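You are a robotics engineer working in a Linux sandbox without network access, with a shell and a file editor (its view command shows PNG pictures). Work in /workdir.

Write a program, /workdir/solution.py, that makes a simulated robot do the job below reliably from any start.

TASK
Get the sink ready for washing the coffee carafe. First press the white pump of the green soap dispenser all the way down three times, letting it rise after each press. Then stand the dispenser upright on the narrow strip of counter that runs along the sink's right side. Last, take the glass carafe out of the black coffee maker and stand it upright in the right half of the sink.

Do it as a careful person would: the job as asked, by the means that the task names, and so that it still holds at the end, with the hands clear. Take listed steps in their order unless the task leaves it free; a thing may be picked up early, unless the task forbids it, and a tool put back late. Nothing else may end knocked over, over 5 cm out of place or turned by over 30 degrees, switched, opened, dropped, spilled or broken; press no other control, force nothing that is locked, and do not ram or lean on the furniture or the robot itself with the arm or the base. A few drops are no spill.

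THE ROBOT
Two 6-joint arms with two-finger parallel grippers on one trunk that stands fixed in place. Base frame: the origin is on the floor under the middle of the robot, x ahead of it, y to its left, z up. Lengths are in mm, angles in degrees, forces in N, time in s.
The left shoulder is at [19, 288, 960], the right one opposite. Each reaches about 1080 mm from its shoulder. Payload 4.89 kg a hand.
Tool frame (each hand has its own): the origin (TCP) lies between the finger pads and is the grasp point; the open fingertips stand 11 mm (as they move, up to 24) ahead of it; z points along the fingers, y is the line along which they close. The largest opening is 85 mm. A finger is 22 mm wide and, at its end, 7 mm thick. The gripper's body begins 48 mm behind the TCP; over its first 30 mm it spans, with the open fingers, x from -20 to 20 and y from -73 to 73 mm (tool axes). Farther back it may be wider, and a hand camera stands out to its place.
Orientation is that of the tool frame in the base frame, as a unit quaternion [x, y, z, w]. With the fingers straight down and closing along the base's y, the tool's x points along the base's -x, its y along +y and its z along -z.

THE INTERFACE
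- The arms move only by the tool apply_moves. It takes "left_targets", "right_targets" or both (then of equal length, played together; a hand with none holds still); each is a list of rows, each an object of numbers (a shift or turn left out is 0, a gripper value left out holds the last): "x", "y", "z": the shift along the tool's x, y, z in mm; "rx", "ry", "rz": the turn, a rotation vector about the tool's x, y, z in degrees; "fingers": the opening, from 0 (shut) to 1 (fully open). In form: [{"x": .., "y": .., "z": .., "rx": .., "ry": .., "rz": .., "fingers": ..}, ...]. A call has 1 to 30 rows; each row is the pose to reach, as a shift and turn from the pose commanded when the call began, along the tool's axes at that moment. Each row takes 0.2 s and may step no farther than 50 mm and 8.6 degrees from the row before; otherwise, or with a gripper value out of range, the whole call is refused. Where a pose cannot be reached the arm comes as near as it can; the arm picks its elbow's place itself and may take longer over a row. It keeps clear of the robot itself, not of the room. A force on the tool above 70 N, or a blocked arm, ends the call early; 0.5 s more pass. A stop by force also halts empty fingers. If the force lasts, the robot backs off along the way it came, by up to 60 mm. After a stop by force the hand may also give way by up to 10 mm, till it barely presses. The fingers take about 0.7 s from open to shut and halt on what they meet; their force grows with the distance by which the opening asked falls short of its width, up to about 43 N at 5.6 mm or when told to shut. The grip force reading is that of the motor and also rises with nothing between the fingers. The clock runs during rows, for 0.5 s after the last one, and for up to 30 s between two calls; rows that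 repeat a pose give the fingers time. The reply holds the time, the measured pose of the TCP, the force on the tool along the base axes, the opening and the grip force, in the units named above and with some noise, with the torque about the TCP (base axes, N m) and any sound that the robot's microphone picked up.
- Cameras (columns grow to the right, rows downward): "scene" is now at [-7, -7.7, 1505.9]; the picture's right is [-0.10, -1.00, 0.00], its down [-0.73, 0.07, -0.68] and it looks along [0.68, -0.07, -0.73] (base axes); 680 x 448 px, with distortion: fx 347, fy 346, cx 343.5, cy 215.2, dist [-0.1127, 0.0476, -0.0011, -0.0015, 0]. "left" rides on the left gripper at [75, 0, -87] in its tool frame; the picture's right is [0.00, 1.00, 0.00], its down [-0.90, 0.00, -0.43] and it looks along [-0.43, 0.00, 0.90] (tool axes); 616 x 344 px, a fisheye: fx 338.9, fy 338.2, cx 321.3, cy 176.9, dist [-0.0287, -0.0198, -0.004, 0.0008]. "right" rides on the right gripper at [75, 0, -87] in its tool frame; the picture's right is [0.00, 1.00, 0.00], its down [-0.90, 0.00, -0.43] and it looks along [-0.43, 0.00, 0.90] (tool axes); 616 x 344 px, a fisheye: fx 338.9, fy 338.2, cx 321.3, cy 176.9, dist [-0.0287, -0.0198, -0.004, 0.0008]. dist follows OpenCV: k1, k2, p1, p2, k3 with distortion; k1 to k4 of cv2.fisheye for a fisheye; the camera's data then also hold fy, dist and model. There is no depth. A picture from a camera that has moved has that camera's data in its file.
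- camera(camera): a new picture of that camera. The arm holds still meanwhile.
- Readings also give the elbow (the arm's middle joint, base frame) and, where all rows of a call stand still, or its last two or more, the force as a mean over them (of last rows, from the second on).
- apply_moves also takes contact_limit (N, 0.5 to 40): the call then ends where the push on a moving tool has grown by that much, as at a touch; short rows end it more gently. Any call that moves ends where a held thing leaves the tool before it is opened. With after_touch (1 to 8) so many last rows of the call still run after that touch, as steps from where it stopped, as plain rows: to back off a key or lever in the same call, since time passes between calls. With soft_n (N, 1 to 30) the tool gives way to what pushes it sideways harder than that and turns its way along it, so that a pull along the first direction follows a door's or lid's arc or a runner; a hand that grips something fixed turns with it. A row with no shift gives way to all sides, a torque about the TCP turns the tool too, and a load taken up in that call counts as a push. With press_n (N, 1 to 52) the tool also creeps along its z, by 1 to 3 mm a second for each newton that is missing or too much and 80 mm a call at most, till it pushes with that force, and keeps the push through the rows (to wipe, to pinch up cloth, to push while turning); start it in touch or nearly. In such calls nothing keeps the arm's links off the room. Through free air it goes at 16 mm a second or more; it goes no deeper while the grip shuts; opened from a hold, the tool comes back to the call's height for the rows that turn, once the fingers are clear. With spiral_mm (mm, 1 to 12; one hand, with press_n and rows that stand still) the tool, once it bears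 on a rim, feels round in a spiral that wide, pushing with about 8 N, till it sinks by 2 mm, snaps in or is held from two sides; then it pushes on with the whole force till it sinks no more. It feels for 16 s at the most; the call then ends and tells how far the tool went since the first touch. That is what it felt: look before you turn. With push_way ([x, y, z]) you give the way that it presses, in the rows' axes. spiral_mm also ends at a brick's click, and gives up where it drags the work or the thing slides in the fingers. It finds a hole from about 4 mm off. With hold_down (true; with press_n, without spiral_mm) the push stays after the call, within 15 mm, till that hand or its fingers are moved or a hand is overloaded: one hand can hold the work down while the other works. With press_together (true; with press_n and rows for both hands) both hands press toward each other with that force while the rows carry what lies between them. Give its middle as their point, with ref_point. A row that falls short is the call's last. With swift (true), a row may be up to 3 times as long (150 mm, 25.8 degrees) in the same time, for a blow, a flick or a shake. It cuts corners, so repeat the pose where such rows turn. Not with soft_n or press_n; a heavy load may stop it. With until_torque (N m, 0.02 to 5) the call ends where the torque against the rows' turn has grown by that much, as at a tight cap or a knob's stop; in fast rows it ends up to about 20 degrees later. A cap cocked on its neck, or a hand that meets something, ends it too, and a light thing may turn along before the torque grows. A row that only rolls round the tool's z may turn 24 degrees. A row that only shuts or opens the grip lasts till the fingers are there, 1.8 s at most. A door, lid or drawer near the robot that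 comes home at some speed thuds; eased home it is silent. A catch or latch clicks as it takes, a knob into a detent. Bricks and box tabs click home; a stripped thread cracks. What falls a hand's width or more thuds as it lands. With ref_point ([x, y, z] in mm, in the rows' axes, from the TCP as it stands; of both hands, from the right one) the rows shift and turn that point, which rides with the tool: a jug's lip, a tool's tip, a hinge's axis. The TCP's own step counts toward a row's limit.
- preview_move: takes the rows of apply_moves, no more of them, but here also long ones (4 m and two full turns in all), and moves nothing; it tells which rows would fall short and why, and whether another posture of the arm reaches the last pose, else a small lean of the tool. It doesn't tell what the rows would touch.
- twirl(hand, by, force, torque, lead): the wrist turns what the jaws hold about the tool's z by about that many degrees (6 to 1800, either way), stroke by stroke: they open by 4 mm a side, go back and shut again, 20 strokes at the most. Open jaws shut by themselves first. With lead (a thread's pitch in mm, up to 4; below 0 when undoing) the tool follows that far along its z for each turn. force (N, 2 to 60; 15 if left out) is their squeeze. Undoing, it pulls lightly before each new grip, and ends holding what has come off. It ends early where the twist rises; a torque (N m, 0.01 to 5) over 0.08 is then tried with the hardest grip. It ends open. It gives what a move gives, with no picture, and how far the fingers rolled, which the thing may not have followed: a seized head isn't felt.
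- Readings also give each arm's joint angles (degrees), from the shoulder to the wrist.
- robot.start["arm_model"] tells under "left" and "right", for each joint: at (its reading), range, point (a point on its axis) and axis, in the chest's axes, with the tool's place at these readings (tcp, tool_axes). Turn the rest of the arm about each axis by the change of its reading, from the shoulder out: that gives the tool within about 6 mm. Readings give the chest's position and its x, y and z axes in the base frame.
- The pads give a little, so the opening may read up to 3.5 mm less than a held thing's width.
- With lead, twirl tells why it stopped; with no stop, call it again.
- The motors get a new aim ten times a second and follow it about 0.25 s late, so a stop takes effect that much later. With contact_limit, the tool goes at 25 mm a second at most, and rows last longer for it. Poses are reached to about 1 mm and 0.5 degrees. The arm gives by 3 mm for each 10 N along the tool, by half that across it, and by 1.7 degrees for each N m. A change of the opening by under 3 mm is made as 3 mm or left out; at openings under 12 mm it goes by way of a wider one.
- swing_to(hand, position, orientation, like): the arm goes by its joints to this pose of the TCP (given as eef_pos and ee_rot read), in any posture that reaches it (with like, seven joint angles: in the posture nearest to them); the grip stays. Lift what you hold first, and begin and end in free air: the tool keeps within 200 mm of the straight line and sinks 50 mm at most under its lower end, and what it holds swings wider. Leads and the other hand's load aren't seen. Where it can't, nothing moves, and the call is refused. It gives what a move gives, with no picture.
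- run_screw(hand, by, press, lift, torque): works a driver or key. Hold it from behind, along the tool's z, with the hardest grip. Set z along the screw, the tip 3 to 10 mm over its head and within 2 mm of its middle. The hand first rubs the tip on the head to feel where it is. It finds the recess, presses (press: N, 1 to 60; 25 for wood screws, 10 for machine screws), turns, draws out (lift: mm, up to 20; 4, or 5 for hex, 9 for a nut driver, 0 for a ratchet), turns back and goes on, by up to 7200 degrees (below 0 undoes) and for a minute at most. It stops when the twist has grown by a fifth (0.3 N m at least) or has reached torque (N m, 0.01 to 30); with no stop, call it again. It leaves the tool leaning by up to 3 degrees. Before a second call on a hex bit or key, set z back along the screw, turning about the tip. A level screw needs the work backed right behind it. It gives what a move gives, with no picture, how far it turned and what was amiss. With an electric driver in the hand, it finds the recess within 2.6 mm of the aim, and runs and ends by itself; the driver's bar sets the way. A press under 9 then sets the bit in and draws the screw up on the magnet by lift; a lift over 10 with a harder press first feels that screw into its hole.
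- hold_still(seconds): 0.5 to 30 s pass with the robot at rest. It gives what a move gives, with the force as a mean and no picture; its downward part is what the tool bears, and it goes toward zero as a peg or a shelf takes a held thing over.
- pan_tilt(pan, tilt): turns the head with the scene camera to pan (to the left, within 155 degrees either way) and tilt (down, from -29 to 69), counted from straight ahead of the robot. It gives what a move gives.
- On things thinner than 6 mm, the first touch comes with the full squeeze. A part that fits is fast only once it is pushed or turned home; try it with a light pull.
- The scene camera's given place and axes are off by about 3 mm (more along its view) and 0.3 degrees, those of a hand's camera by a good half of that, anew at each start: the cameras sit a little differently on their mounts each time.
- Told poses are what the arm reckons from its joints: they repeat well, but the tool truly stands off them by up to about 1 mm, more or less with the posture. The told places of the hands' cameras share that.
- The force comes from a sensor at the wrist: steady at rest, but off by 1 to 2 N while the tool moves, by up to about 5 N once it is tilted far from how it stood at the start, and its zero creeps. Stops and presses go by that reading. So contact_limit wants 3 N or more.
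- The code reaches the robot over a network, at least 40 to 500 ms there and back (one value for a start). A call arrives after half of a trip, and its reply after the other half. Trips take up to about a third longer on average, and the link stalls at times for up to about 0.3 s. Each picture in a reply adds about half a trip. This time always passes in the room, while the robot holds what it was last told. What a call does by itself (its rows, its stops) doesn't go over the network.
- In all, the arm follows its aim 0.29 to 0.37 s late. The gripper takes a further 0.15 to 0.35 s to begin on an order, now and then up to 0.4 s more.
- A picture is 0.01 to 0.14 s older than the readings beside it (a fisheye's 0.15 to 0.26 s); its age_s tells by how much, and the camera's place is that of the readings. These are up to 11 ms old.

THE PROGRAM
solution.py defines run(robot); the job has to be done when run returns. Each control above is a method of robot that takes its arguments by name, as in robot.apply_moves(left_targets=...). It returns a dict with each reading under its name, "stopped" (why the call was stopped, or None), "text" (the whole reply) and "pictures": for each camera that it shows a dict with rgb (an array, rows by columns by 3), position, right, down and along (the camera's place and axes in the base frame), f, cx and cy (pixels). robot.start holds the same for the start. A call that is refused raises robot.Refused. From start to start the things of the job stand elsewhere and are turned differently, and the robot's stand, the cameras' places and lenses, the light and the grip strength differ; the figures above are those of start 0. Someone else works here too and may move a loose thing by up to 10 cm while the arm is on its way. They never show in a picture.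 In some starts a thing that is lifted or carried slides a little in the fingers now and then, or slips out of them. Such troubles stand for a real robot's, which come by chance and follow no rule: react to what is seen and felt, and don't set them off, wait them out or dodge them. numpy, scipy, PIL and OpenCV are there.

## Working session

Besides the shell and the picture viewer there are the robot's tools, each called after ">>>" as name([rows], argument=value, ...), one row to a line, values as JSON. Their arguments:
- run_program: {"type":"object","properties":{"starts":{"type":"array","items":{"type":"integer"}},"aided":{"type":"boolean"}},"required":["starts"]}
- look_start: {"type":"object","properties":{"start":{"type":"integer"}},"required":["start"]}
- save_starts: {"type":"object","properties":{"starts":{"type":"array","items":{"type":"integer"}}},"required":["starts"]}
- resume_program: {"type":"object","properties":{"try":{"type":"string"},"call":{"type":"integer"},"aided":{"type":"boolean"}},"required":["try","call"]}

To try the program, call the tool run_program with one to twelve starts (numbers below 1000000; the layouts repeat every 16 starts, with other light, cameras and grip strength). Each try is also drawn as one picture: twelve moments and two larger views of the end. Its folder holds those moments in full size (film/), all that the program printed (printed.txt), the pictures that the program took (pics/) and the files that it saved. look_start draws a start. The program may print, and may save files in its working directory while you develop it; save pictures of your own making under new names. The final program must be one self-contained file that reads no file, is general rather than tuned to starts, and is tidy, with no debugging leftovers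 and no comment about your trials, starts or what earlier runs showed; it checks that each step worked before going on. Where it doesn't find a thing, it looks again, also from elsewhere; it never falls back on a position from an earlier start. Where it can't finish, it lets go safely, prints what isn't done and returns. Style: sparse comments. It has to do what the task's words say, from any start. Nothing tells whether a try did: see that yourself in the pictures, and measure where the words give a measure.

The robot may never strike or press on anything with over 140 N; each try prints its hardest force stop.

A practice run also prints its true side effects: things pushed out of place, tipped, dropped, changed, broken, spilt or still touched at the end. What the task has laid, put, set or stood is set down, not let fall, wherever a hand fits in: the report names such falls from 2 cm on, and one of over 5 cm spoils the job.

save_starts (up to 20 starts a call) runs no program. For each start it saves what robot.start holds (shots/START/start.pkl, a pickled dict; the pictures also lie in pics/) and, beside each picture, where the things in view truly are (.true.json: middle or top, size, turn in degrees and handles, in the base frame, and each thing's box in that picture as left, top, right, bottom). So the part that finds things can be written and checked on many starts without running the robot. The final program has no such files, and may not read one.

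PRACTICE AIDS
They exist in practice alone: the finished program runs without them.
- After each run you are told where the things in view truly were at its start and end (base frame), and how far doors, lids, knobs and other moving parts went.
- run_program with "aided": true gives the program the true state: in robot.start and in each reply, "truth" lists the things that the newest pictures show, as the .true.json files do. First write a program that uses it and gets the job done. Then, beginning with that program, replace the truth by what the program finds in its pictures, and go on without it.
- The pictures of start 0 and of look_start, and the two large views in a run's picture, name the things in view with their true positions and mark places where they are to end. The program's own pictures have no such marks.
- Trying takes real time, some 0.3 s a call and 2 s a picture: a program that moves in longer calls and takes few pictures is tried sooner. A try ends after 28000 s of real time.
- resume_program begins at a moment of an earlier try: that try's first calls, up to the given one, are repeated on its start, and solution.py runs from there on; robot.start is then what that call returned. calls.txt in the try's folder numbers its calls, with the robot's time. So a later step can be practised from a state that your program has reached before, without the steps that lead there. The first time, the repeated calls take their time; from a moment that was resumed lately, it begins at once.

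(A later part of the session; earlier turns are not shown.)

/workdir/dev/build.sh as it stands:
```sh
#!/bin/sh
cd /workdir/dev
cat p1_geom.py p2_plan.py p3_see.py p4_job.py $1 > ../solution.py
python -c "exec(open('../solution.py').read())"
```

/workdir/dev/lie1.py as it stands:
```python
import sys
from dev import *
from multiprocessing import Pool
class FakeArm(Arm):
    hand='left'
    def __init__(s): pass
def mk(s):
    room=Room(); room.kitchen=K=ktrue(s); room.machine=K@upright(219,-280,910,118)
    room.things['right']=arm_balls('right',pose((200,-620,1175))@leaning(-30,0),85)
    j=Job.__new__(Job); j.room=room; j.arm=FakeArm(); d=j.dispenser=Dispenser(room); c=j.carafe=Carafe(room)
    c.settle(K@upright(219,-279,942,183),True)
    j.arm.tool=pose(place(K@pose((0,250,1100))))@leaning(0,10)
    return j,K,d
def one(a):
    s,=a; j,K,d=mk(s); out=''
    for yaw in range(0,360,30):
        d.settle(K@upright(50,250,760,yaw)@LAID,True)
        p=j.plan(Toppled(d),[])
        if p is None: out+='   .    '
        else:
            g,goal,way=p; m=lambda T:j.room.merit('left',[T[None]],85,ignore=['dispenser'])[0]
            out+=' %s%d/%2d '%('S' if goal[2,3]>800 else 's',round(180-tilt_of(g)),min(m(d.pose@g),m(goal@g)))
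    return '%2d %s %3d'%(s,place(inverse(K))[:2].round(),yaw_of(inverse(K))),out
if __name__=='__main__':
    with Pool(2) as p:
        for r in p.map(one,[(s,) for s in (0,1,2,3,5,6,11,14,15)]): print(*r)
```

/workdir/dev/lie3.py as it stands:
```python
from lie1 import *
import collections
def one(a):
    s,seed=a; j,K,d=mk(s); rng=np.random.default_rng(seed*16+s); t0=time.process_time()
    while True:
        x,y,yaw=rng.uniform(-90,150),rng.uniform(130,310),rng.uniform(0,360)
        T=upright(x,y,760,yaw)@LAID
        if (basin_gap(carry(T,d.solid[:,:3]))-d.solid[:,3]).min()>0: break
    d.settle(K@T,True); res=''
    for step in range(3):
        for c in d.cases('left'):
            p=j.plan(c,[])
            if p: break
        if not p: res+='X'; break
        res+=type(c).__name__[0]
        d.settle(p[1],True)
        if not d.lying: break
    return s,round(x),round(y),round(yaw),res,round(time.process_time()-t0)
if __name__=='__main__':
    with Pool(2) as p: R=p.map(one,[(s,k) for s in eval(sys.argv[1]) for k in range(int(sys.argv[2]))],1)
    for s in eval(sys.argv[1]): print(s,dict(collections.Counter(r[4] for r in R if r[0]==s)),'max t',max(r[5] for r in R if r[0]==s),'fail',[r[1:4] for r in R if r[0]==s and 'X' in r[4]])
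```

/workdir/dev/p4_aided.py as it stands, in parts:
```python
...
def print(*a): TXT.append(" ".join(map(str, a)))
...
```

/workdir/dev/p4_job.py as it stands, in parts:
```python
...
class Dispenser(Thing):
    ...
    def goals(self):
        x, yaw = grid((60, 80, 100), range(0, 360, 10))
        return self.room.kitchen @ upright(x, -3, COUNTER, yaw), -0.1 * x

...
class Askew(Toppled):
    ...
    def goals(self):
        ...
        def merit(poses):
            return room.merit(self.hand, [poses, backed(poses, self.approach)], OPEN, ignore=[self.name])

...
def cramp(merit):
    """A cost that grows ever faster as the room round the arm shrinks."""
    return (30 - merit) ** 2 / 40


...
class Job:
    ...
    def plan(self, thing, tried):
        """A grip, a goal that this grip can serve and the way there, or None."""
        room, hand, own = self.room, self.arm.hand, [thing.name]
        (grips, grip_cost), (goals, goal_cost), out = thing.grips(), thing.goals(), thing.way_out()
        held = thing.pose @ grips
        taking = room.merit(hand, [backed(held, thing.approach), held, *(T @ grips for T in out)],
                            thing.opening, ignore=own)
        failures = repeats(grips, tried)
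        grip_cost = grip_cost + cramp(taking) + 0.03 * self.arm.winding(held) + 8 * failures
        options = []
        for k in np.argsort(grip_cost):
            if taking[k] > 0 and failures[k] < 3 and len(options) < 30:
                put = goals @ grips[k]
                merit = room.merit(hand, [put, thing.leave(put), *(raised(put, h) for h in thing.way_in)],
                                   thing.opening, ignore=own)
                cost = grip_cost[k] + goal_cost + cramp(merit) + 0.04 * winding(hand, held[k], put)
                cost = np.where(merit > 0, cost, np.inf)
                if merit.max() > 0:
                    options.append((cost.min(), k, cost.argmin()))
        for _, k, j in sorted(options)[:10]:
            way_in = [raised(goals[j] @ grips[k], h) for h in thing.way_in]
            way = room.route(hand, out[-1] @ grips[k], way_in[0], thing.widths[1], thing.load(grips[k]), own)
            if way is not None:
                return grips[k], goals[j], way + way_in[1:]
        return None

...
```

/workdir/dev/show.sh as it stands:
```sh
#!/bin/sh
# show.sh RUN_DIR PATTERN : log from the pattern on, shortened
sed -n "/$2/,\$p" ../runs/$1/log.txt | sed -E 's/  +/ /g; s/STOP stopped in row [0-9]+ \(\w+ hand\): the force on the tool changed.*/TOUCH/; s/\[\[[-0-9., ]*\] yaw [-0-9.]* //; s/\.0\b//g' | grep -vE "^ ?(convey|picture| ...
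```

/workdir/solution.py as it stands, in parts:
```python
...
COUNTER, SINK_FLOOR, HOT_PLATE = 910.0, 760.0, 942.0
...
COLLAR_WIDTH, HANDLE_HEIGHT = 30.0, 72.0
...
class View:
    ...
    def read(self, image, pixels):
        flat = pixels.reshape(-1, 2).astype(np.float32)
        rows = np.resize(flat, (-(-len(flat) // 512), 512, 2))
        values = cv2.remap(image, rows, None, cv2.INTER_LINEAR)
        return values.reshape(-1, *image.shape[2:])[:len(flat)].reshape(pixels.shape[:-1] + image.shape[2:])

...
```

>>> run_program(starts=[0,3,9,12,13,10,15,1], aided=true)

```text
start 0: the program ran to its end; ended at 344 s after 130 calls; force stops 0; side effects: none; picture: runs/043_start0/film.png
truly, at the start (base frame, mm): soap dispenser pump middle [939.0, 86.0, 918.0], slid to -0.0 (shut 0.0, open 13.0); soap dispenser middle [941.0, 96.0, 828.0], turned 78.0 degrees; sink counter top [704.0, -46.0, 910.0], turned -135.0 degrees; coffee carafe middle [645.0, -383.0, 997.0], turned 138.0 degrees; kitchen sink top [904.0, 70.0, 760.0], turned -135.0 degrees; coffee maker lid middle [651.0, -430.0, 1161.0], turned to -0.0 degrees (shut 0.0, open 58.0); drip coffee maker middle [651.0, -429.0, 1032.0], turned 163.0 degrees; coffee maker switch middle [684.0, -321.0, 927.0], turned to -0.0 degrees (shut 0.0, open 14.0); paper towel roll middle [799.0, -297.0, 1057.0], turned -135.0 degrees
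truly, at the end (base frame, mm): soap dispenser pump middle [763.0, -112.0, 1068.0], slid to -0.0 (shut 0.0, open 13.0); soap dispenser middle [772.0, -116.0, 978.0], turned -23.0 degrees; sink counter top [704.0, -46.0, 910.0], turned -135.0 degrees; coffee carafe middle [930.0, 62.0, 815.0], turned 96.0 degrees; kitchen sink top [904.0, 70.0, 760.0], turned -135.0 degrees; lid middle [917.0, -249.0, 1153.0], turned -120.0 degrees; paper towel roll middle [799.0, -297.0, 1057.0], turned -135.0 degrees; lid middle [1001.0, -173.0, 1096.0], turned -125.0 degrees; coffee maker lid middle [651.0, -430.0, 1161.0], turned to -0.0 degrees (shut 0.0, open 58.0); soap refill bottle middle [917.0, -249.0, 1034.0], turned -120.0 degrees; dish soap bottle middle [1001.0, -173.0, 1007.0], turned -125.0 degrees; drip coffee maker plug middle [929.0, -318.0, 1255.0], turned -135.0 degrees; drip coffee maker cord middle [833.0, -363.0, 1055.0]; drip coffee maker middle [651.0, -429.0, 1032.0], turned 163.0 degrees; coffee maker switch middle [684.0, -321.0, 927.0], turned to -0.0 degrees (shut 0.0, open 14.0); outlet test button middle [960.0, -307.0, 1267.0], slid to -0.0 (shut 0.0, open 3.0)
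truly, parts that move: soap dispenser pump slides from 0 (shut) to 13 (open) mm: -0 at the start, -0 to 13 on the way, -0 at the end; coffee maker lid turns from 0 (shut) to 58 (open) degrees: -0 at the start, -0 to -0 on the way, -0 at the end; coffee maker switch turns from 0 (shut) to 14 (open) degrees: -0 at the start, -0 to -0 on the way, -0 at the end; faucet lever turns from 0 (shut) to 28 (open) degrees: -0 at the start, -0 to -0 on the way, -0 at the end; outlet test button slides from 0 (shut) to 3 (open) mm: -0 at the start, -0 to -0 on the way, -0 at the end; sink cabinet right door turns from 0 (shut) to 105 (open) degrees: 0 at the start, 0 to 0 on the way, 0 at the end
The dispenser slipped out of the fingers.
Done.

start 3: the program ran to its end; ended at 325 s after 130 calls; force stops 0; side effects: none; picture: runs/043_start3/film.png
truly, at the start (base frame, mm): soap dispenser pump middle [693.0, 734.0, 918.0], slid to -0.0 (shut 0.0, open 13.0); soap dispenser middle [683.0, 736.0, 828.0], turned 172.0 degrees; sink counter top [580.0, 465.0, 910.0], turned -90.0 degrees; coffee carafe middle [777.0, 185.0, 997.0], turned -177.0 degrees; kitchen sink top [640.0, 689.0, 760.0], turned -90.0 degrees
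truly, at the end (base frame, mm): soap dispenser pump middle [690.0, 459.0, 1068.0], slid to -0.0 (shut 0.0, open 13.0); soap dispenser middle [680.0, 462.0, 978.0], turned 161.0 degrees; sink counter top [580.0, 465.0, 910.0], turned -90.0 degrees; coffee carafe middle [622.0, 702.0, 815.0], turned 139.0 degrees; kitchen sink top [640.0, 689.0, 760.0], turned -90.0 degrees; lid middle [875.0, 472.0, 1153.0], turned -75.0 degrees; paper towel roll middle [825.0, 355.0, 1057.0], turned -90.0 degrees; lid middle [880.0, 585.0, 1096.0], turned -80.0 degrees; soap refill bottle middle [875.0, 472.0, 1034.0], turned -75.0 degrees; drip coffee maker plug middle [932.0, 432.0, 1255.0], turned -90.0 degrees; drip coffee maker cord middle [896.0, 332.0, 1055.0]; outlet test button middle [946.0, 462.0, 1267.0], slid to -0.0 (shut 0.0, open 3.0); dish soap bottle middle [880.0, 585.0, 1007.0], turned -80.0 degrees; coffee maker switch middle [761.0, 256.0, 927.0], turned to -0.0 degrees (shut 0.0, open 14.0); coffee maker lid middle [815.0, 156.0, 1161.0], turned to -0.0 degrees (shut 0.0, open 58.0); drip coffee maker middle [813.0, 157.0, 1032.0], turned -152.0 degrees
truly, parts that move: soap dispenser pump slides from 0 (shut) to 13 (open) mm: -0 at the start, -0 to 13 on the way, -0 at the end; faucet lever turns from 0 (shut) to 28 (open) degrees: -0 at the start, -0 to -0 on the way, -0 at the end; coffee maker switch turns from 0 (shut) to 14 (open) degrees: -0 at the start, -0 to -0 on the way, -0 at the end; outlet test button slides from 0 (shut) to 3 (open) mm: -0 at the start, -0 to -0 on the way, -0 at the end; coffee maker lid turns from 0 (shut) to 58 (open) degrees: -0 at the start, -0 to -0 on the way, -0 at the end
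The carafe slipped out of the fingers.
Done.

start 9: the program ran to its end; ended at 233 s after 98 calls; force stops 0; side effects: hand soap was dropped, not set down; soap dispenser was let fall 5 cm into its place; picture: runs/043_start9/film.png
truly, at the start (base frame, mm): soap dispenser pump middle [581.0, 659.0, 918.0], slid to -0.0 (shut 0.0, open 13.0); soap dispenser middle [587.0, 651.0, 828.0], turned -56.0 degrees; sink counter top [580.0, 465.0, 910.0], turned -90.0 degrees; coffee carafe middle [777.0, 185.0, 997.0], turned -177.0 degrees
truly, at the end (base frame, mm): soap dispenser pump middle [678.0, 469.0, 1068.0], slid to -0.0 (shut 0.0, open 13.0); soap dispenser middle [681.0, 459.0, 978.0], turned -73.0 degrees; sink counter top [580.0, 465.0, 910.0], turned -90.0 degrees; coffee carafe middle [681.0, 699.0, 815.0], turned 150.0 degrees; kitchen sink top [640.0, 689.0, 760.0], turned -90.0 degrees; lid middle [875.0, 472.0, 1153.0], turned -75.0 degrees; lid middle [880.0, 585.0, 1096.0], turned -80.0 degrees; paper towel roll middle [825.0, 355.0, 1057.0], turned -90.0 degrees; soap refill bottle middle [875.0, 472.0, 1034.0], turned -75.0 degrees; drip coffee maker plug middle [932.0, 432.0, 1255.0], turned -90.0 degrees; outlet reset button middle [948.0, 462.0, 1243.0], slid to 3.0 (shut 0.0, open 3.0); dish soap bottle middle [880.0, 585.0, 1007.0], turned -80.0 degrees; drip coffee maker cord middle [896.0, 333.0, 1055.0]; coffee maker switch middle [760.0, 256.0, 927.0], turned to -0.0 degrees (shut 0.0, open 14.0); coffee maker lid middle [815.0, 156.0, 1161.0], turned to -0.0 degrees (shut 0.0, open 58.0); sink stopper middle [882.0, 700.0, 932.0], turned -90.0 degrees
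truly, parts that move: soap dispenser pump slides from 0 (shut) to 13 (open) mm: -0 at the start, -0 to 13 on the way, -0 at the end; faucet lever turns from 0 (shut) to 28 (open) degrees: -0 at the start, -0 to -0 on the way, -0 at the end; coffee maker switch turns from 0 (shut) to 14 (open) degrees: -0 at the start, -0 to -0 on the way, -0 at the end; coffee maker lid turns from 0 (shut) to 58 (open) degrees: -0 at the start, -0 to -0 on the way, -0 at the end; outlet reset button slides from 0 (shut) to 3 (open) mm: 3 at the start, 3 to 3 on the way, 3 at the end
The dispenser slipped out of the fingers.
Done.

start 12: the program ran to its end; ended at 327 s after 111 calls; force stops 0; side effects: none; picture: runs/043_start12/film.png
truly, at the start (base frame, mm): soap dispenser pump middle [891.0, 62.0, 918.0], slid to -0.0 (shut 0.0, open 13.0); soap dispenser middle [895.0, 71.0, 828.0], turned 66.0 degrees; sink counter top [774.0, -117.0, 910.0], turned -135.0 degrees; coffee carafe middle [716.0, -454.0, 997.0], turned 138.0 degrees; kitchen sink top [975.0, -1.0, 760.0], turned -135.0 degrees; coffee maker lid middle [722.0, -501.0, 1161.0], turned to -0.0 degrees (shut 0.0, open 58.0)
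truly, at the end (base frame, mm): soap dispenser pump middle [853.0, -187.0, 1068.0], slid to -0.0 (shut 0.0, open 13.0); soap dispenser middle [844.0, -190.0, 978.0], turned -164.0 degrees; sink counter top [774.0, -117.0, 910.0], turned -135.0 degrees; coffee carafe middle [997.0, -40.0, 815.0], turned 115.0 degrees; kitchen sink top [975.0, -1.0, 760.0], turned -135.0 degrees; paper towel roll middle [870.0, -368.0, 1057.0], turned -135.0 degrees; coffee maker switch middle [754.0, -392.0, 927.0], turned to -0.0 degrees (shut 0.0, open 14.0); lid middle [988.0, -320.0, 1153.0], turned -120.0 degrees; coffee maker lid middle [722.0, -501.0, 1161.0], turned to -0.0 degrees (shut 0.0, open 58.0); drip coffee maker cord middle [904.0, -433.0, 1055.0]; soap refill bottle middle [988.0, -320.0, 1034.0], turned -120.0 degrees; lid middle [1071.0, -244.0, 1096.0], turned -125.0 degrees; drip coffee maker middle [722.0, -499.0, 1032.0], turned 163.0 degrees; drip coffee maker plug middle [1000.0, -389.0, 1255.0], turned -135.0 degrees; dish soap bottle middle [1071.0, -244.0, 1007.0], turned -125.0 degrees
truly, parts that move: soap dispenser pump slides from 0 (shut) to 13 (open) mm: -0 at the start, -0 to 13 on the way, -0 at the end; coffee maker lid turns from 0 (shut) to 58 (open) degrees: -0 at the start, -0 to -0 on the way, -0 at the end; faucet lever turns from 0 (shut) to 28 (open) degrees: -0 at the start, -0 to -0 on the way, -0 at the end; coffee maker switch turns from 0 (shut) to 14 (open) degrees: -0 at the start, -0 to -0 on the way, -0 at the end
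The dispenser slipped out of the fingers.
Done.

start 13: the program ran to its end; ended at 326 s after 124 calls; force stops 0; side effects: none; picture: runs/043_start13/film.png
truly, at the start (base frame, mm): soap dispenser pump middle [967.0, 5.0, 918.0], slid to -0.0 (shut 0.0, open 13.0); soap dispenser middle [957.0, 4.0, 828.0], turned -176.0 degrees; sink counter top [704.0, -46.0, 910.0], turned -135.0 degrees; coffee carafe middle [645.0, -383.0, 997.0], turned 138.0 degrees; kitchen sink top [904.0, 70.0, 760.0], turned -135.0 degrees; coffee maker lid middle [651.0, -430.0, 1161.0], turned to -0.0 degrees (shut 0.0, open 58.0); drip coffee maker middle [651.0, -429.0, 1032.0], turned 163.0 degrees; coffee maker switch middle [684.0, -321.0, 927.0], turned to -0.0 degrees (shut 0.0, open 14.0); paper towel roll middle [799.0, -297.0, 1057.0], turned -135.0 degrees
truly, at the end (base frame, mm): soap dispenser pump middle [761.0, -117.0, 1068.0], slid to -0.0 (shut 0.0, open 13.0); soap dispenser middle [771.0, -117.0, 978.0], turned 1.0 degrees; sink counter top [704.0, -46.0, 910.0], turned -135.0 degrees; coffee carafe middle [929.0, 62.0, 815.0], turned 95.0 degrees; kitchen sink top [904.0, 70.0, 760.0], turned -135.0 degrees; lid middle [917.0, -249.0, 1153.0], turned -120.0 degrees; paper towel roll middle [799.0, -297.0, 1057.0], turned -135.0 degrees; lid middle [1001.0, -173.0, 1096.0], turned -125.0 degrees; coffee maker lid middle [651.0, -430.0, 1161.0], turned to -0.0 degrees (shut 0.0, open 58.0); soap refill bottle middle [917.0, -249.0, 1034.0], turned -120.0 degrees; dish soap bottle middle [1001.0, -173.0, 1007.0], turned -125.0 degrees; drip coffee maker plug middle [929.0, -318.0, 1255.0], turned -135.0 degrees; drip coffee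 maker cord middle [833.0, -363.0, 1055.0]; drip coffee maker middle [651.0, -429.0, 1032.0], turned 163.0 degrees; coffee maker switch middle [684.0, -321.0, 927.0], turned to -0.0 degrees (shut 0.0, open 14.0); outlet test button middle [960.0, -307.0, 1267.0], slid to -0.0 (shut 0.0, open 3.0)
truly, parts that move: soap dispenser pump slides from 0 (shut) to 13 (open) mm: -0 at the start, -0 to 13 on the way, -0 at the end; coffee maker lid turns from 0 (shut) to 58 (open) degrees: -0 at the start, -0 to -0 on the way, -0 at the end; coffee maker switch turns from 0 (shut) to 14 (open) degrees: -0 at the start, -0 to -0 on the way, -0 at the end; faucet lever turns from 0 (shut) to 28 (open) degrees: -0 at the start, -0 to -0 on the way, -0 at the end; outlet reset button slides from 0 (shut) to 3 (open) mm: 3 at the start, 3 to 3 on the way, 3 at the end; outlet test button slides from 0 (shut) to 3 (open) mm: -0 at the start, -0 to -0 on the way, -0 at the end; sink cabinet right door turns from 0 (shut) to 105 (open) degrees: 0 at the start, 0 to 0 on the way, 0 at the end
The dispenser slipped out of the fingers.
Done.

start 10: the program ran to its end; ended at 266 s after 103 calls; force stops 0; side effects: none; picture: runs/043_start10/film.png
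truly, at the start (base frame, mm): soap dispenser pump middle [562.0, 679.0, 918.0], slid to -0.0 (shut 0.0, open 13.0); soap dispenser middle [572.0, 681.0, 828.0], turned 11.0 degrees; sink counter top [580.0, 465.0, 910.0], turned -90.0 degrees; coffee carafe middle [777.0, 185.0, 997.0], turned -177.0 degrees; kitchen sink top [640.0, 689.0, 760.0], turned -90.0 degrees; coffee maker lid middle [815.0, 156.0, 1161.0], turned to -0.0 degrees (shut 0.0, open 58.0); drip coffee maker middle [813.0, 157.0, 1032.0], turned -152.0 degrees; paper towel roll middle [825.0, 355.0, 1057.0], turned -90.0 degrees; lid middle [875.0, 472.0, 1153.0], turned -75.0 degrees
truly, at the end (base frame, mm): soap dispenser pump middle [669.0, 462.0, 1068.0], slid to -0.0 (shut 0.0, open 13.0); soap dispenser middle [679.0, 462.0, 978.0], turned 3.0 degrees; sink counter top [580.0, 465.0, 910.0], turned -90.0 degrees; coffee carafe middle [662.0, 701.0, 815.0], turned 140.0 degrees; lid middle [875.0, 472.0, 1153.0], turned -75.0 degrees; lid middle [880.0, 585.0, 1096.0], turned -80.0 degrees; paper towel roll middle [825.0, 355.0, 1057.0], turned -90.0 degrees; soap refill bottle middle [875.0, 472.0, 1034.0], turned -75.0 degrees; drip coffee maker plug middle [932.0, 432.0, 1255.0], turned -90.0 degrees; dish soap bottle middle [880.0, 585.0, 1007.0], turned -80.0 degrees; drip coffee maker cord middle [896.0, 333.0, 1055.0]; sink stopper middle [882.0, 700.0, 932.0], turned -90.0 degrees; coffee maker switch middle [760.0, 256.0, 927.0], turned to -0.0 degrees (shut 0.0, open 14.0); coffee maker lid middle [815.0, 156.0, 1161.0], turned to -0.0 degrees (shut 0.0, open 58.0); faucet lever middle [882.0, 888.0, 1125.0], turned to -0.0 degrees (shut 0.0, open 28.0)
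truly, parts that move: soap dispenser pump slides from 0 (shut) to 13 (open) mm: -0 at the start, -0 to 13 on the way, -0 at the end; coffee maker lid turns from 0 (shut) to 58 (open) degrees: -0 at the start, -0 to -0 on the way, -0 at the end; coffee maker switch turns from 0 (shut) to 14 (open) degrees: -0 at the start, -0 to -0 on the way, -0 at the end; faucet lever turns from 0 (shut) to 28 (open) degrees: -0 at the start, -0 to -0 on the way, -0 at the end; outlet reset button slides from 0 (shut) to 3 (open) mm: 3 at the start, 3 to 3 on the way, 3 at the end; outlet test button slides from 0 (shut) to 3 (open) mm: -0 at the start, -0 to -0 on the way, -0 at the end
The dispenser slipped out of the fingers.
Done.

start 15: the program ran to its end; ended at 240 s after 106 calls; force stops 0; side effects: none; picture: runs/043_start15/film.png
truly, at the start (base frame, mm): soap dispenser pump middle [932.0, 83.0, 918.0], slid to -0.0 (shut 0.0, open 13.0); soap dispenser middle [931.0, 93.0, 828.0], turned 97.0 degrees; sink counter top [739.0, -152.0, 910.0], turned -135.0 degrees; coffee carafe middle [681.0, -489.0, 997.0], turned 138.0 degrees; kitchen sink top [940.0, -36.0, 760.0], turned -135.0 degrees; coffee maker lid middle [687.0, -536.0, 1161.0], turned to -0.0 degrees (shut 0.0, open 58.0); paper towel roll middle [834.0, -403.0, 1057.0], turned -135.0 degrees; coffee maker switch middle [719.0, -427.0, 927.0], turned to -0.0 degrees (shut 0.0, open 14.0); drip coffee maker middle [686.0, -535.0, 1032.0], turned 163.0 degrees
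truly, at the end (base frame, mm): soap dispenser pump middle [812.0, -235.0, 1068.0], slid to -0.0 (shut 0.0, open 13.0); soap dispenser middle [806.0, -227.0, 978.0], turned 126.0 degrees; sink counter top [739.0, -152.0, 910.0], turned -135.0 degrees; coffee carafe middle [966.0, -43.0, 815.0], turned 106.0 degrees; kitchen sink top [940.0, -36.0, 760.0], turned -135.0 degrees; paper towel roll middle [834.0, -403.0, 1057.0], turned -135.0 degrees; lid middle [953.0, -355.0, 1153.0], turned -120.0 degrees; lid middle [1036.0, -279.0, 1096.0], turned -125.0 degrees; soap refill bottle middle [953.0, -355.0, 1034.0], turned -120.0 degrees; dish soap bottle middle [1036.0, -279.0, 1007.0], turned -125.0 degrees; coffee maker switch middle [719.0, -427.0, 927.0], turned to -0.0 degrees (shut 0.0, open 14.0); drip coffee maker cord middle [869.0, -469.0, 1055.0]; drip coffee maker plug middle [965.0, -424.0, 1255.0], turned -135.0 degrees; outlet test button middle [996.0, -413.0, 1267.0], slid to -0.0 (shut 0.0, open 3.0); small skillet middle [597.0, -788.0, 1229.0], turned -135.0 degrees; coffee maker lid middle [687.0, -536.0, 1161.0], turned to -0.0 degrees (shut 0.0, open 58.0)
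truly, parts that move: soap dispenser pump slides from 0 (shut) to 13 (open) mm: -0 at the start, -0 to 13 on the way, -0 at the end; coffee maker lid turns from 0 (shut) to 58 (open) degrees: -0 at the start, -0 to -0 on the way, -0 at the end; coffee maker switch turns from 0 (shut) to 14 (open) degrees: -0 at the start, -0 to -0 on the way, -0 at the end; faucet lever turns from 0 (shut) to 28 (open) degrees: -0 at the start, -0 to -0 on the way, -0 at the end; outlet test button slides from 0 (shut) to 3 (open) mm: -0 at the start, -0 to -0 on the way, -0 at the end; outlet reset button slides from 0 (shut) to 3 (open) mm: 3 at the start, 3 to 3 on the way, 3 at the end
The dispenser slipped out of the fingers.
Done.

start 1: the program ran to its end; ended at 200 s after 75 calls; force stops 0; side effects: hand soap tipped; hand soap was dropped, not set down; soap dispenser was let fall 25 cm into its place; picture: runs/043_start1/film.png
truly, at the start (base frame, mm): soap dispenser pump middle [949.0, 85.0, 918.0], slid to -0.0 (shut 0.0, open 13.0); soap dispenser middle [940.0, 81.0, 828.0], turned -152.0 degrees; sink counter top [739.0, -81.0, 910.0], turned -135.0 degrees; coffee carafe middle [681.0, -419.0, 997.0], turned 138.0 degrees; kitchen sink top [940.0, 35.0, 760.0], turned -135.0 degrees; coffee maker lid middle [687.0, -466.0, 1161.0], turned to -0.0 degrees (shut 0.0, open 58.0); drip coffee maker middle [686.0, -464.0, 1032.0], turned 163.0 degrees; coffee maker switch middle [719.0, -356.0, 927.0], turned to -0.0 degrees (shut 0.0, open 14.0)
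truly, at the end (base frame, mm): soap dispenser pump middle [1128.0, 109.0, 774.0], slid to -0.0 (shut 0.0, open 13.0); soap dispenser middle [1040.0, 129.0, 781.0], turned 84.0 degrees; sink counter top [739.0, -81.0, 910.0], turned -135.0 degrees; coffee carafe middle [681.0, -419.0, 997.0], turned 138.0 degrees; kitchen sink top [940.0, 35.0, 760.0], turned -135.0 degrees; fork middle [1069.0, 374.0, 941.0], turned 93.0 degrees; spoon middle [1099.0, 339.0, 940.0], turned 161.0 degrees; teaspoon middle [1099.0, 406.0, 918.0], turned 19.0 degrees; fork middle [1143.0, 352.0, 942.0], turned -124.0 degrees; cutlery caddy middle [1110.0, 375.0, 855.0], turned -135.0 degrees; spoon middle [1140.0, 398.0, 940.0], turned -55.0 degrees; coffee maker lid middle [687.0, -466.0, 1161.0], turned to -0.0 degrees (shut 0.0, open 58.0); drip coffee maker middle [686.0, -464.0, 1032.0], turned 163.0 degrees; small skillet middle [597.0, -717.0, 1229.0], turned -135.0 degrees; ribbed glass bowl middle [1307.0, 425.0, 958.0], turned -135.0 degrees; coffee maker switch middle [719.0, -356.0, 927.0], turned to -0.0 degrees (shut 0.0, open 14.0)
truly, parts that move: soap dispenser pump slides from 0 (shut) to 13 (open) mm: -0 at the start, -0 to 13 on the way, -0 at the end; coffee maker lid turns from 0 (shut) to 58 (open) degrees: -0 at the start, -0 to -0 on the way, -0 at the end; coffee maker switch turns from 0 (shut) to 14 (open) degrees: -0 at the start, -0 to -0 on the way, -0 at the end; faucet lever turns from 0 (shut) to 28 (open) degrees: -0 at the start, -0 to -0 on the way, -0 at the end
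The dispenser slipped out of the fingers.
Stopped: there is no way to move the dispenser. Not done: stand the dispenser on the strip; stand the carafe in the sink; check that the dispenser still stands on the strip.
```

```bash
cd /workdir/dev; ./show.sh 043_start9 inject | cut -c1-190 | head -24; for s in 0 12 13 10 15; do echo == $s; ./show.sh 043_start$s inject | grep -E "plan|take|TOUCH|STOP|leant" | cut -c1-130 | head -12; done
```

```text
!! inject lose
 #45 t 93.8 l n20 cl - at [ 670. 478. 1120.6] F [ 0. -0.4 -2.1] o 30.8 tilt 1 [992, 1129]] 
 #46 t 95.6 l n3 cl - at [ 669.9 478. 1120.6] F [-0.4 0. 0.5] o 44.8 tilt 0 [910, 1047]] 
 #47 t 97.1 l n0 cl - at [ 669.9 478. 1120.6] F [-0.3 0. 0.5] o 44.8 tilt 0 [910, 1047]] 
 #48 t 99.1 l n3 cl - at [ 669.9 478. 1120.6] F [-0.5 -0.1 0.3] o 0 tilt 0 [910, 1047]] 
 deliver [ 91.4 15.4 912. ] yaw 106.8 (0.2s)
 #49 t 101.3 l n3 cl - at [ 669.9 478. 1120.6] F [-0.3 -0.2 0.4] o 63.6 
 #50 t 105.5 l n17 cl 10 at [ 668.2 483.6 1190.4] F [-0.1 -0.2 0.5] o 63.6 
 release dispenser None [670.5 479. 912. ] 107 K [ 91.4 15.4 912. ] yaw 106.8 tilt 0 [910, 1047]] (0.0s)
 #51 t 107.8 l n8 cl - at [ 657.4 526.8 1207.4] F [-0.3 -0.2 -0.1] o 85.2 
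 find q 0.94 (0.5s)
 locate dispenser None [668.8 477.4 910. ] 107 K [ 89.7 13.4 910. ] yaw 106.7 tilt 0 [910, 1047]] (0.6s)
 plan lean 5 at [ 0.2 -0. 128.6] goal [100. -3. 910.] yaw 110 merit 73 57 way gap 26 slack 63 (1.5s)
 #53 t 115.1 l n18 cl - at [ 663.8 503.1 1159.6] F [-0.1 0.2 0.2] o 64.4 
 #54 t 119.3 l n17 cl - at [ 666.6 483.1 1107.7] F [-0.3 -0.2 0.6] o 64.4 
 again q 0.74 shift [0.6 3.1 0. ]
 still_there dispenser True [669.4 480.5 910. ] 110 K [ 90.3 16.5 910. ] yaw 110.1 tilt 0 [910, 1047]] (0.2s)
 #56 t 124.1 l n19 cl 6 at [ 669. 480.5 1038.9] F [0.2 0.2 0.7] o 64.4 
 again q 0.66 shift [0.1 0.6 0. ]
 still_there dispenser True [669.6 481.2 910. ] 109 K [ 90.5 17.2 910. ] yaw 108.9 tilt 0 [910, 1047]] (0.2s)
 #58 t 126.4 l n3 cl - at [ 669. 480.5 1038.9] F [0.4 0.1 0.7] o 30.8 
 take dispenser True [669.6 481.2 910. ] 109 K [ 90.5 17.2 910. ] yaw 108.9 tilt 0 [910, 1047]] (1.2s)
 #59 t 130 l n14 cl 10 at [ 669.9 481.6 1093.2] F [ 0. -0.3 -2.3] o 30.8 tilt 1 [964, 1102]] 
 in hand q 0.70 dispenser moved [-0. -2.3 4.8] planned foot 964.6 tilt 1 [964, 1102]]
== 0
 plan None (0.0s)
 plan None (0.7s)
 plan lean 110 at [ -4.2 11.5 119.6] goal [-12.5 293.6 784. ] yaw 30 merit 5 8 way gap 10 slack 23 (1.4s)
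 take dispenser True [952.7 84.8 784. ] 6 K [ 84.5 269.4 784. ] yaw 50.9 tilt 90 [757, 811]] (0.8s)
 #68 t 160.2 l n15 cl 4 at [866. 55.7 811.7] F [-0.1 -0.1 -2.6] o 30.7 tilt 83 [759, 827]] TOUCH
 #70 t 164.4 l n12 cl 7 at [866.2 55.7 795.8] F [ 0. 0. -1.7] o 30.7 tilt 91 [758, 811]] TOUCH
 plan lean 50 at [ 0. 0. 50.] goal [100. -3. 910.] yaw 20 merit 13 28 way gap 34 slack 19 (0.9s)
 take dispenser True [901.2 176.3 784. ] -15 K [-16.7 297.7 784. ] yaw 30.1 tilt 90 [757, 812]] (0.9s)
 #95 t 247.6 l n9 cl 4 at [ 771.4 -118.4 960.3] F [-1.3 -0.3 -1.5] o 77.1 tilt 3 [909, 1050]] TOUCH
 plan lean 40 at [92.2 -0. 75.8] goal [100. 224. 760.] yaw 140 merit 22 35 way gap 26 slack 22 (1.9s)
 take carafe True [ 658.7 -395.8 942. ] 138 K [ 216.5 -278.2 942. ] yaw -177.2 tilt 0 [942, 1053]] (0.5s)
 #119 t 318.6 l n17 cl 4 at [923.3 134.2 842.2] F [-0.5 -1. -0.2] o 14.1 tilt 3 [759, 878]] TOUCH
== 12
 plan lean 60 at [ 0. 0. 50.] goal [100. -3. 910.] yaw 60 merit 10 34 way gap 40 slack 23 (0.1s)
 take dispenser True [781. -39.1 934. ] -105 K [-50.9 58.7 934. ] yaw -59.5 tilt 90 [908, 961]] (0.8s)
 #73 t 213.4 l n9 cl 4 at [ 843.9 -190. 958.6] F [ 3.6 -0.5 -0.2] o 77.3 tilt 1 [910, 1048]] TOUCH
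 plan lean 40 at [92.2 -0. 75.8] goal [120. 205. 760.] yaw 160 merit 22 17 way gap 24 slack 11 (1.4s)
 take carafe True [ 730.5 -466.8 942. ] 138 K [ 215.8 -279.4 942. ] yaw -177.1 tilt 0 [942, 1053]] (0.5s)
== 13
 plan lean 70 at [ 0. 0. 50.] goal [100. -3. 910.] yaw 50 merit 11 4 way gap 35 slack 6 (0.8s)
 take dispenser True [910.7 23.4 784. ] -139 K [ 99.2 195.8 784. ] yaw -94 tilt 90 [757, 811]] (0.9s)
 #78 t 198.5 l n13 cl 4 at [ 771.1 -118.7 962.3] F [ 0.1 0.6 -1.9] o 76.5 tilt 1 [910, 1048]] TOUCH
 plan lean 40 at [92.2 -0. 75.8] goal [100. 224. 760.] yaw 140 merit 28 35 way gap 22 slack 23 (1.9s)
 take carafe True [ 660.4 -396.8 942. ] 138 K [ 217.2 -278.9 942. ] yaw -177.1 tilt 0 [942, 1053]] (0.5s)
 #103 t 264.3 l n21 cl 4 at [922.8 134.9 923.9] F [-0.2 -0.6 -3.5] o 13.9 tilt 54 [750, 941]] TOUCH
== 10
 plan lean 55 at [ 0. 0. 50.] goal [100. -3. 910.] yaw 0 merit 10 25 way gap 45 slack 24 (0.3s)
 take dispenser True [662.2 508.2 934. ] 1 K [ 83.4 44.5 934. ] yaw 0.9 tilt 90 [907, 962]] (0.8s)
 #67 t 167.1 l n9 cl 4 at [679.1 459.9 959.5] F [-2.6 -1.3 -5.7] o 76.8 tilt 1 [910, 1048]] TOUCH
 plan lean 50 at [92.8 -0. 75.2] goal [100. 224. 760.] yaw 140 merit 25 29 way gap 15 slack 18 (1.8s)
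 take carafe True [797.3 185.8 942. ] -177 K [ 218.4 -277.9 942. ] yaw -177 tilt 0 [942, 1053]] (0.5s)
 #91 t 239.8 l n17 cl 4 at [606.2 747.1 835.7] F [-1. -0.1 -6.2] o 13.6 tilt 0 [760, 871]] TOUCH
== 15
 plan lean 40 at [ -8.5 -7.2 129.4] goal [100. -3. 910.] yaw -10 merit 67 43 way gap 26 slack 20 (1.0s)
 take dispenser True [ 784.9 -198.4 910. ] -58 K [ 62.9 1.2 910. ] yaw -12.6 tilt 0 [910, 1047]] (0.4s)
 in hand q 0.57 dispenser moved [-1.8 0.8 -0.9] planned foot 964.7 tilt 0 [964, 1102]]
 #67 t 143.7 l n9 cl 4 at [ 797.2 -224.6 1040. ] F [ 1.6 0.7 -1.4] o 30.8 tilt 0 [910, 1047]] TOUCH
 plan lean 45 at [92.5 -0. 75.5] goal [100. 224. 760.] yaw 150 merit 24 10 way gap 24 slack 19 (1.5s)
 take carafe True [ 695.7 -504.7 942. ] 138 K [ 216.9 -279.2 942. ] yaw -177.3 tilt 0 [942, 1053]] (0.5s)
 #94 t 213 l n11 cl 7 at [946.3 24.2 837. ] F [ 0.3 0.1 -1.9] o 13.7 tilt 1 [760, 873]] TOUCH
```

```bash
cd /workdir/dev; ./show.sh 043_start9 inject | cut -c1-190 | sed -n 25,42p; echo; ./show.sh 043_start3 inject | cut -c1-150 | sed -n 1,45p | grep -E "#|plan|take"
```

```text
 #61 t 132.5 l n8 cl - at [ 679.2 461. 1093.6] F [-0.1 -0.1 -2.4] o 30.8 tilt 1 [964, 1102]] 
 #62 t 133.6 l n0 cl - at [ 679.2 461.1 1093.6] F [-0.1 0. -2.2] o 30.8 tilt 1 [964, 1102]] 
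 #63 t 138.6 l n21 cl 4 at [ 679.8 461.1 1048.8] F [ 0.2 0. -2.1] o 30.8 tilt 1 [920, 1058]] 
 #64 t 140.5 l n9 cl 4 at [ 679.3 460.9 1038.8] F [-0.1 -0.3 -1.4] o 30.8 tilt 0 [910, 1048]] TOUCH
 #65 t 141.8 l n3 cl - at [ 679.4 461. 1038.9] F [ 0.3 -0.1 -2. ] o 30.8 tilt 0 [910, 1048]] 
 roll_upright 1038.5575023322242 (0.0s)
 #66 t 143.4 l n0 cl - at [ 679.4 461. 1038.8] F [ 0.4 -0.2 -2. ] o 30.8 tilt 0 [910, 1048]] 
 #67 t 144.8 l n3 cl - at [ 679.4 461.1 1038.7] F [ 0.3 -0.2 0.4] o 30.8 tilt 0 [910, 1048]] 
 #68 t 146.3 l n0 cl - at [ 679.4 461.1 1038.7] F [0.3 0. 0.6] o 30.8 tilt 0 [910, 1048]] 
 unload True (0.0s)
 deliver [100. -3. 910.] yaw 110 (0.2s)
 #69 t 148.1 l n3 cl - at [ 679.4 461.2 1037.8] F [ 0.1 -0.5 0.7] o 33.6 tilt 0 [910, 1047]] 
 #70 t 150.1 l n3 cl - at [ 679.4 461.2 1037.8] F [ 0.2 -0.6 0.7] o 63.6 tilt 0 [910, 1047]] 
 #71 t 154.3 l n17 cl 10 at [ 677.2 466.2 1107.2] F [ 0.3 -0.4 0. ] o 63.6 
 release dispenser None [679.1 461. 910. ] 110 K [100. -3. 910.] yaw 110 tilt 0 [910, 1047]] (0.0s)
 #72 t 159.9 l n24 cl - at [ 591.1 461.9 1194.3] F [-0.1 -0.6 0.2] o 85.2 
 find q 0.98 (0.5s)
 locate dispenser None [680.1 458.9 910. ] 108 K [101. -5.4 910. ] yaw 107.8 tilt 0 [910, 1047]] (0.6s)

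 #69 t 168.5 l n18 cl - at [ 552.4 570.8 1200.2] F [-0.7 0.7 -3.2] o 14.1 tilt 18 [1081, 1236]] 
 #70 t 172.8 l n17 cl - at [600.6 758.7 980.8] F [-1. 0.3 -2.3] o 14.1 tilt 18 [862, 1016]] 
 #71 t 174.8 l n3 cl - at [600.6 758.7 980.9] F [-0.9 0.6 -0.4] o 28.5 tilt 0 [760, 871]] ['heard: thud']
 #72 t 176.5 l n0 cl - at [600.6 758.7 980.9] F [-0.8 0.7 -0.4] o 28.5 tilt 0 [760, 871]] 
 #73 t 178.4 l n3 cl - at [600.6 758.7 980.9] F [-0.9 0.4 -0.3] o 0 tilt 0 [760, 871]] 
 #74 t 180.8 l n3 cl - at [600.6 758.7 980.9] F [-0.8 0.6 -0.2] o 45.2 
 #75 t 184.8 l n15 cl 10 at [ 576. 788.2 1026.7] F [-0.6 0.1 -1.5] o 45.2 
 #76 t 188.3 l n13 cl - at [ 582.6 764.4 1078.1] F [-0.1 0.4 -0.4] o 85.1 
 plan lean 25 at [91.1 -0. 76.5] goal [ 60. 224. 760.] yaw 140 merit 11 43 way gap 35 slack 43 (0.2s)
 #78 t 195.9 l n19 cl - at [ 571.9 810.8 1002. ] F [ 0.8 0.3 -0.3] o 45.2 
 #79 t 200.5 l n18 cl - at [523.3 811. 892.6] F [0.2 0.3 0. ] o 45.2 
 #80 t 202.4 l n5 cl 8 at [519.8 812. 891.2] F [-0.5 -0.2 -0.1] o 45.2 
 #82 t 205.5 l n15 cl 6 at [530.2 804.1 859.3] F [ 0.6 -0.3 0. ] o 45.2 TOUCH
 #83 t 207.1 l n3 cl - at [530.2 804.4 860. ] F [ 0.6 -0.1 -0.4] o 45.2 
 #84 t 213 l n25 cl 10 at [530.3 803.7 970.2] F [-0.5 -0.3 -0.6] o 45.2 
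 take carafe False [611.2 741.3 760. ] 142 K [ 32.1 276.8 760. ] yaw 141.7 tilt 0 [760, 871]] (0.9s)
 #85 t 217.2 l n16 cl - at [ 612.7 633.2 1077.8] F [0.4 0. 0.1] o 85.1 
 plan lean 25 at [91.1 -0. 76.5] goal [ 60. 224. 760.] yaw 140 merit 12 43 way gap 35 slack 43 (0.3s)
 #87 t 224.6 l n16 cl - at [523.5 810.2 895.4] F [-0.1 -0.2 0. ] o 45.2 
 #88 t 226.5 l n5 cl 8 at [520.6 812.6 891. ] F [ 0.3 -0.7 -0.4] o 45.2 
 #90 t 231.1 l n15 cl 6 at [539.8 797.8 836.6] F [-0.8 0.2 0.5] o 45.2 
 #92 t 233.8 l n3 cl - at [540.2 797.5 836.6] F [-0.5 0.4 0.3] o 14.1 
 take carafe True [610.5 741.7 760. ] 141 K [ 31.4 277.2 760. ] yaw 141 tilt 0 [760, 871]] (1.2s)
 #93 t 237.5 l n14 cl 10 at [540. 798.4 905.9] F [-0.9 0.4 -3.1] o 14.1 tilt 24 [774, 939]] 
 #94 t 241.1 l n13 cl 10 at [539.9 798.9 957. ] F [-0.8 0. -2.1] o 14.1 tilt 31 [813, 988]] 
 #95 t 244.6 l n13 cl - at [569.6 746.8 956.7] F [ 0. -0.1 -2.1] o 14.1 tilt 34 [807, 987]] 
 #96 t 245.9 l n0 cl - at [569.6 746.8 956.7] F [-0.4 -0.3 -2.1] o 14.1 tilt 34 [806, 987]] 
 #97 t 251 l n21 cl 4 at [569.3 746.8 911.4] F [-0.9 0.8 -1.9] o 14.1 tilt 36 [759, 941]] 
 #98 t 253 l n21 cl 4 at [569.6 747. 902.4] F [-0.1 0.1 -1.8] o 14.1 tilt 35 [751, 932]] TOUCH
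 #99 t 254.5 l n3 cl - at [569.6 747.1 902.5] F [ 0. 0.5 -1.9] o 14.1 tilt 35 [751, 932]] 
```

```bash
cd /workdir/dev; ./build.sh; awk 'length>120{print FILENAME": "FNR}' ../solution.py; python -m pyflakes ../solution.py 2>&1 | head; python - <<'E'
import re,ast
s=open('/workdir/solution.py').read()
t=ast.parse(s)
names=set()
for n in ast.walk(t):
    if isinstance(n,(ast.FunctionDef,ast.ClassDef)): names.add(n.name)
    if isinstance(n,ast.Name) and isinstance(n.ctx,ast.Store) and n.id.isupper(): names.add(n.id)
print([n for n in names if len(re.findall(r'\b'+n+r'\b',s))<2])
E
wc -l ../solution.py; diff final_v6.py ../solution.py | grep -c '^>'; sed -n '/^class Toppled/,/^class Carafe/p' ../solution.py; sed -n '/    def deliver/,$p' ../solution.py
```

```text
python3.13: No module named pyflakes
['run']
1411 ../solution.py
186
class Toppled(Dispenser):
    """The dispenser on its side, to be taken by its body and turned upright."""
    solid = np.vstack([DISPENSER_BALLS, DISPENSER_BALLS[-2:] * [-1, 1, 1, 1]])
    opening, widths, slips = OPEN, (72.0, 82.0), []
    pace, shows_in_grip = dict(step=5, contact_limit=12), False

    def __init__(self, dispenser, hand):
        self.room, self.pose, self.sure, self.hand = dispenser.room, dispenser.pose, dispenser.sure, hand

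    def grips(self):
        G, lean = body_grips()
        return G, 0.1 * np.abs(lean - 60)

    def has_slid(self, arm, grip):
        return False


class Askew(Toppled):
    """The dispenser on its side with no room for that, to be laid better on the sink's floor first."""

    def goals(self):
        room = self.room
        x, y, yaw = grid(range(-50, 71, 20), range(160, 281, 30), range(0, 360, 15))
        goals = room.kitchen @ upright(x, y, SINK_FLOOR, yaw) @ LAID
        walls = basin_gap(carry(inverse(room.kitchen) @ goals, self.solid[:, :3])) - self.solid[:, 3]
        goals = goals[walls.min(1) > 10]
        (grips, _), (stands, _) = body_grips(), super().goals()

        def merit(poses):
            return room.merit(self.hand, [poses, backed(poses, self.approach)], OPEN, ignore=[self.name])

        best = np.max([np.minimum(merit(goals @ G), merit(stands @ G).max()) for G in grips], 0)
        return goals[best > 4], 2 * cramp(best[best > 4])


class Cornered(Askew):
    """The same with no room round its body, to be drawn into the open by its collar."""
    opening, widths, way_in = 48.0, Dispenser.widths, (25,)

    def grips(self):
        G, askew = neck_grips()
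        return G, 0.1 * askew


class Carafe(Thing):
    def deliver(self, thing, grip, goal, way, may_regrip):
        """Stands the load at the goal, or back where it was if it has slid or is blocked; gives its pose."""
        arm, out = self.arm, [T @ grip for T in thing.way_out()]
        lifted = self.convey(out, 5, contact_limit=10)
        there = lifted and not (may_regrip and thing.has_slid(arm, grip)) and self.convey(way, **thing.pace)
        if self.held and not there:
            goal, trail = thing.pose, np.array([out[0], *eased([*out, *way], 5)])
            self.convey(trail[apart(trail, arm.tool)[0].argmin()::-1], 5, contact_limit=10)
        height = place(goal @ grip)[2]
        if self.held and self.touch_down(height) and there:
            height = self.roll_upright(thing, grip, goal @ grip)
        self.fallen = not self.held
        if self.fallen:
            print("The %s slipped out of the fingers." % thing.name)
            return self.room.landing(arm.tool @ inverse(grip))
        if self.unload(height) or (there and place(arm.tool)[2] < height + 3):
            return goal
        raise Trouble("nothing bears the " + thing.name)

    def move(self, thing, tried):
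        """One try at it, if there is a way."""
        for case in thing.cases(self.arm.hand):
            plan = self.plan(case, tried)
            if plan:
                tried.append(plan[0])
                if self.take(case, plan[0]):
                    case.settle(self.deliver(case, *plan, len(tried) < 4), False)
                    self.release(case)
                thing.settle(case.pose, case.sure)
                return True
        return False

    def shift(self, thing):
        """Brings the thing to its goal. One that has merely fallen there is taken up again and set down."""
        tried, self.fallen = [], False
        for _ in range(10):
            if not thing.sure:
                self.locate(thing)
            if (self.fallen or not thing.arrived()) and self.move(thing, tried):
                continue
            if thing.arrived():
                return
            raise OutOfReach("there is no way to move the " + thing.name)
        raise Trouble("the %s wouldn't stay where it belongs" % thing.name)

    def recheck(self):
        self.dispenser.sure = False
        self.shift(self.dispenser)

    def with_either_arm(self, step):
        for _ in range(2):
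            with contextlib.suppress(OutOfReach):
                return step()
            self.arm.tuck_in()
            self.arm, self.idle = self.idle, self.arm
            self.dispenser.sure = self.carafe.sure = False
        return step()

    def let_go(self):
        """Stands a held thing on what is under it, and takes the hand away."""
        lowest = SINK_FLOOR + HANDLE_HEIGHT
        with contextlib.suppress(self.robot.Refused):
            if self.held and self.touch_down(lowest) and self.unload(lowest):
                self.release(self.held)


def run(robot):
    job = Job(robot)
    steps = [("press the pump three times", job.pump),
             ("stand the dispenser on the strip", lambda: job.shift(job.dispenser)),
             ("stand the carafe in the sink", lambda: job.shift(job.carafe)),
             ("check that the dispenser still stands on the strip", job.recheck)]
    try:
        job.survey()
        while steps:
            job.with_either_arm(steps[0][1])
            steps.pop(0)
        print("Done.")
    except (Trouble, robot.Refused) as trouble:
        job.let_go()
        print("Stopped: %s. Not done: %s." % (trouble, "; ".join(name for name, _ in steps)))
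```

```bash
cd /workdir/dev; python - <<'E'
s=open('p4_job.py').read()
def rep(a,b):
    global s
    assert s.count(a)==1,(a,s.count(a))
    s=s.replace(a,b)
rep("return goals[best > 4], 2 * cramp(best[best > 4])","return goals, np.where(best > 4, 2 * cramp(best), np.inf)")
rep('''                if merit.max() > 0:
                    options.append''','''                if cost.min() < np.inf:
                    options.append''')
rep("lowest = SINK_FLOOR + HANDLE_HEIGHT","lowest = SINK_FLOOR + 20")
open('p4_job.py','w').write(s)
E
export OMP_NUM_THREADS=1; timeout 500 python lie3.py "(0,11)" 8; ./build.sh; cp ../solution.py final_v7.py; for f in p1_geom p2_plan p3_see p4_job; do cp $f.py $f.v7; done
```

```text
0 {'CT': 1, 'AT': 5, 'T': 2} max t 4 fail []
11 {'CT': 3, 'X': 5} max t 3 fail [(77, 186, 44), (111, 236, 81), (51, 279, 42), (74, 298, 271), (124, 222, 88)]
```

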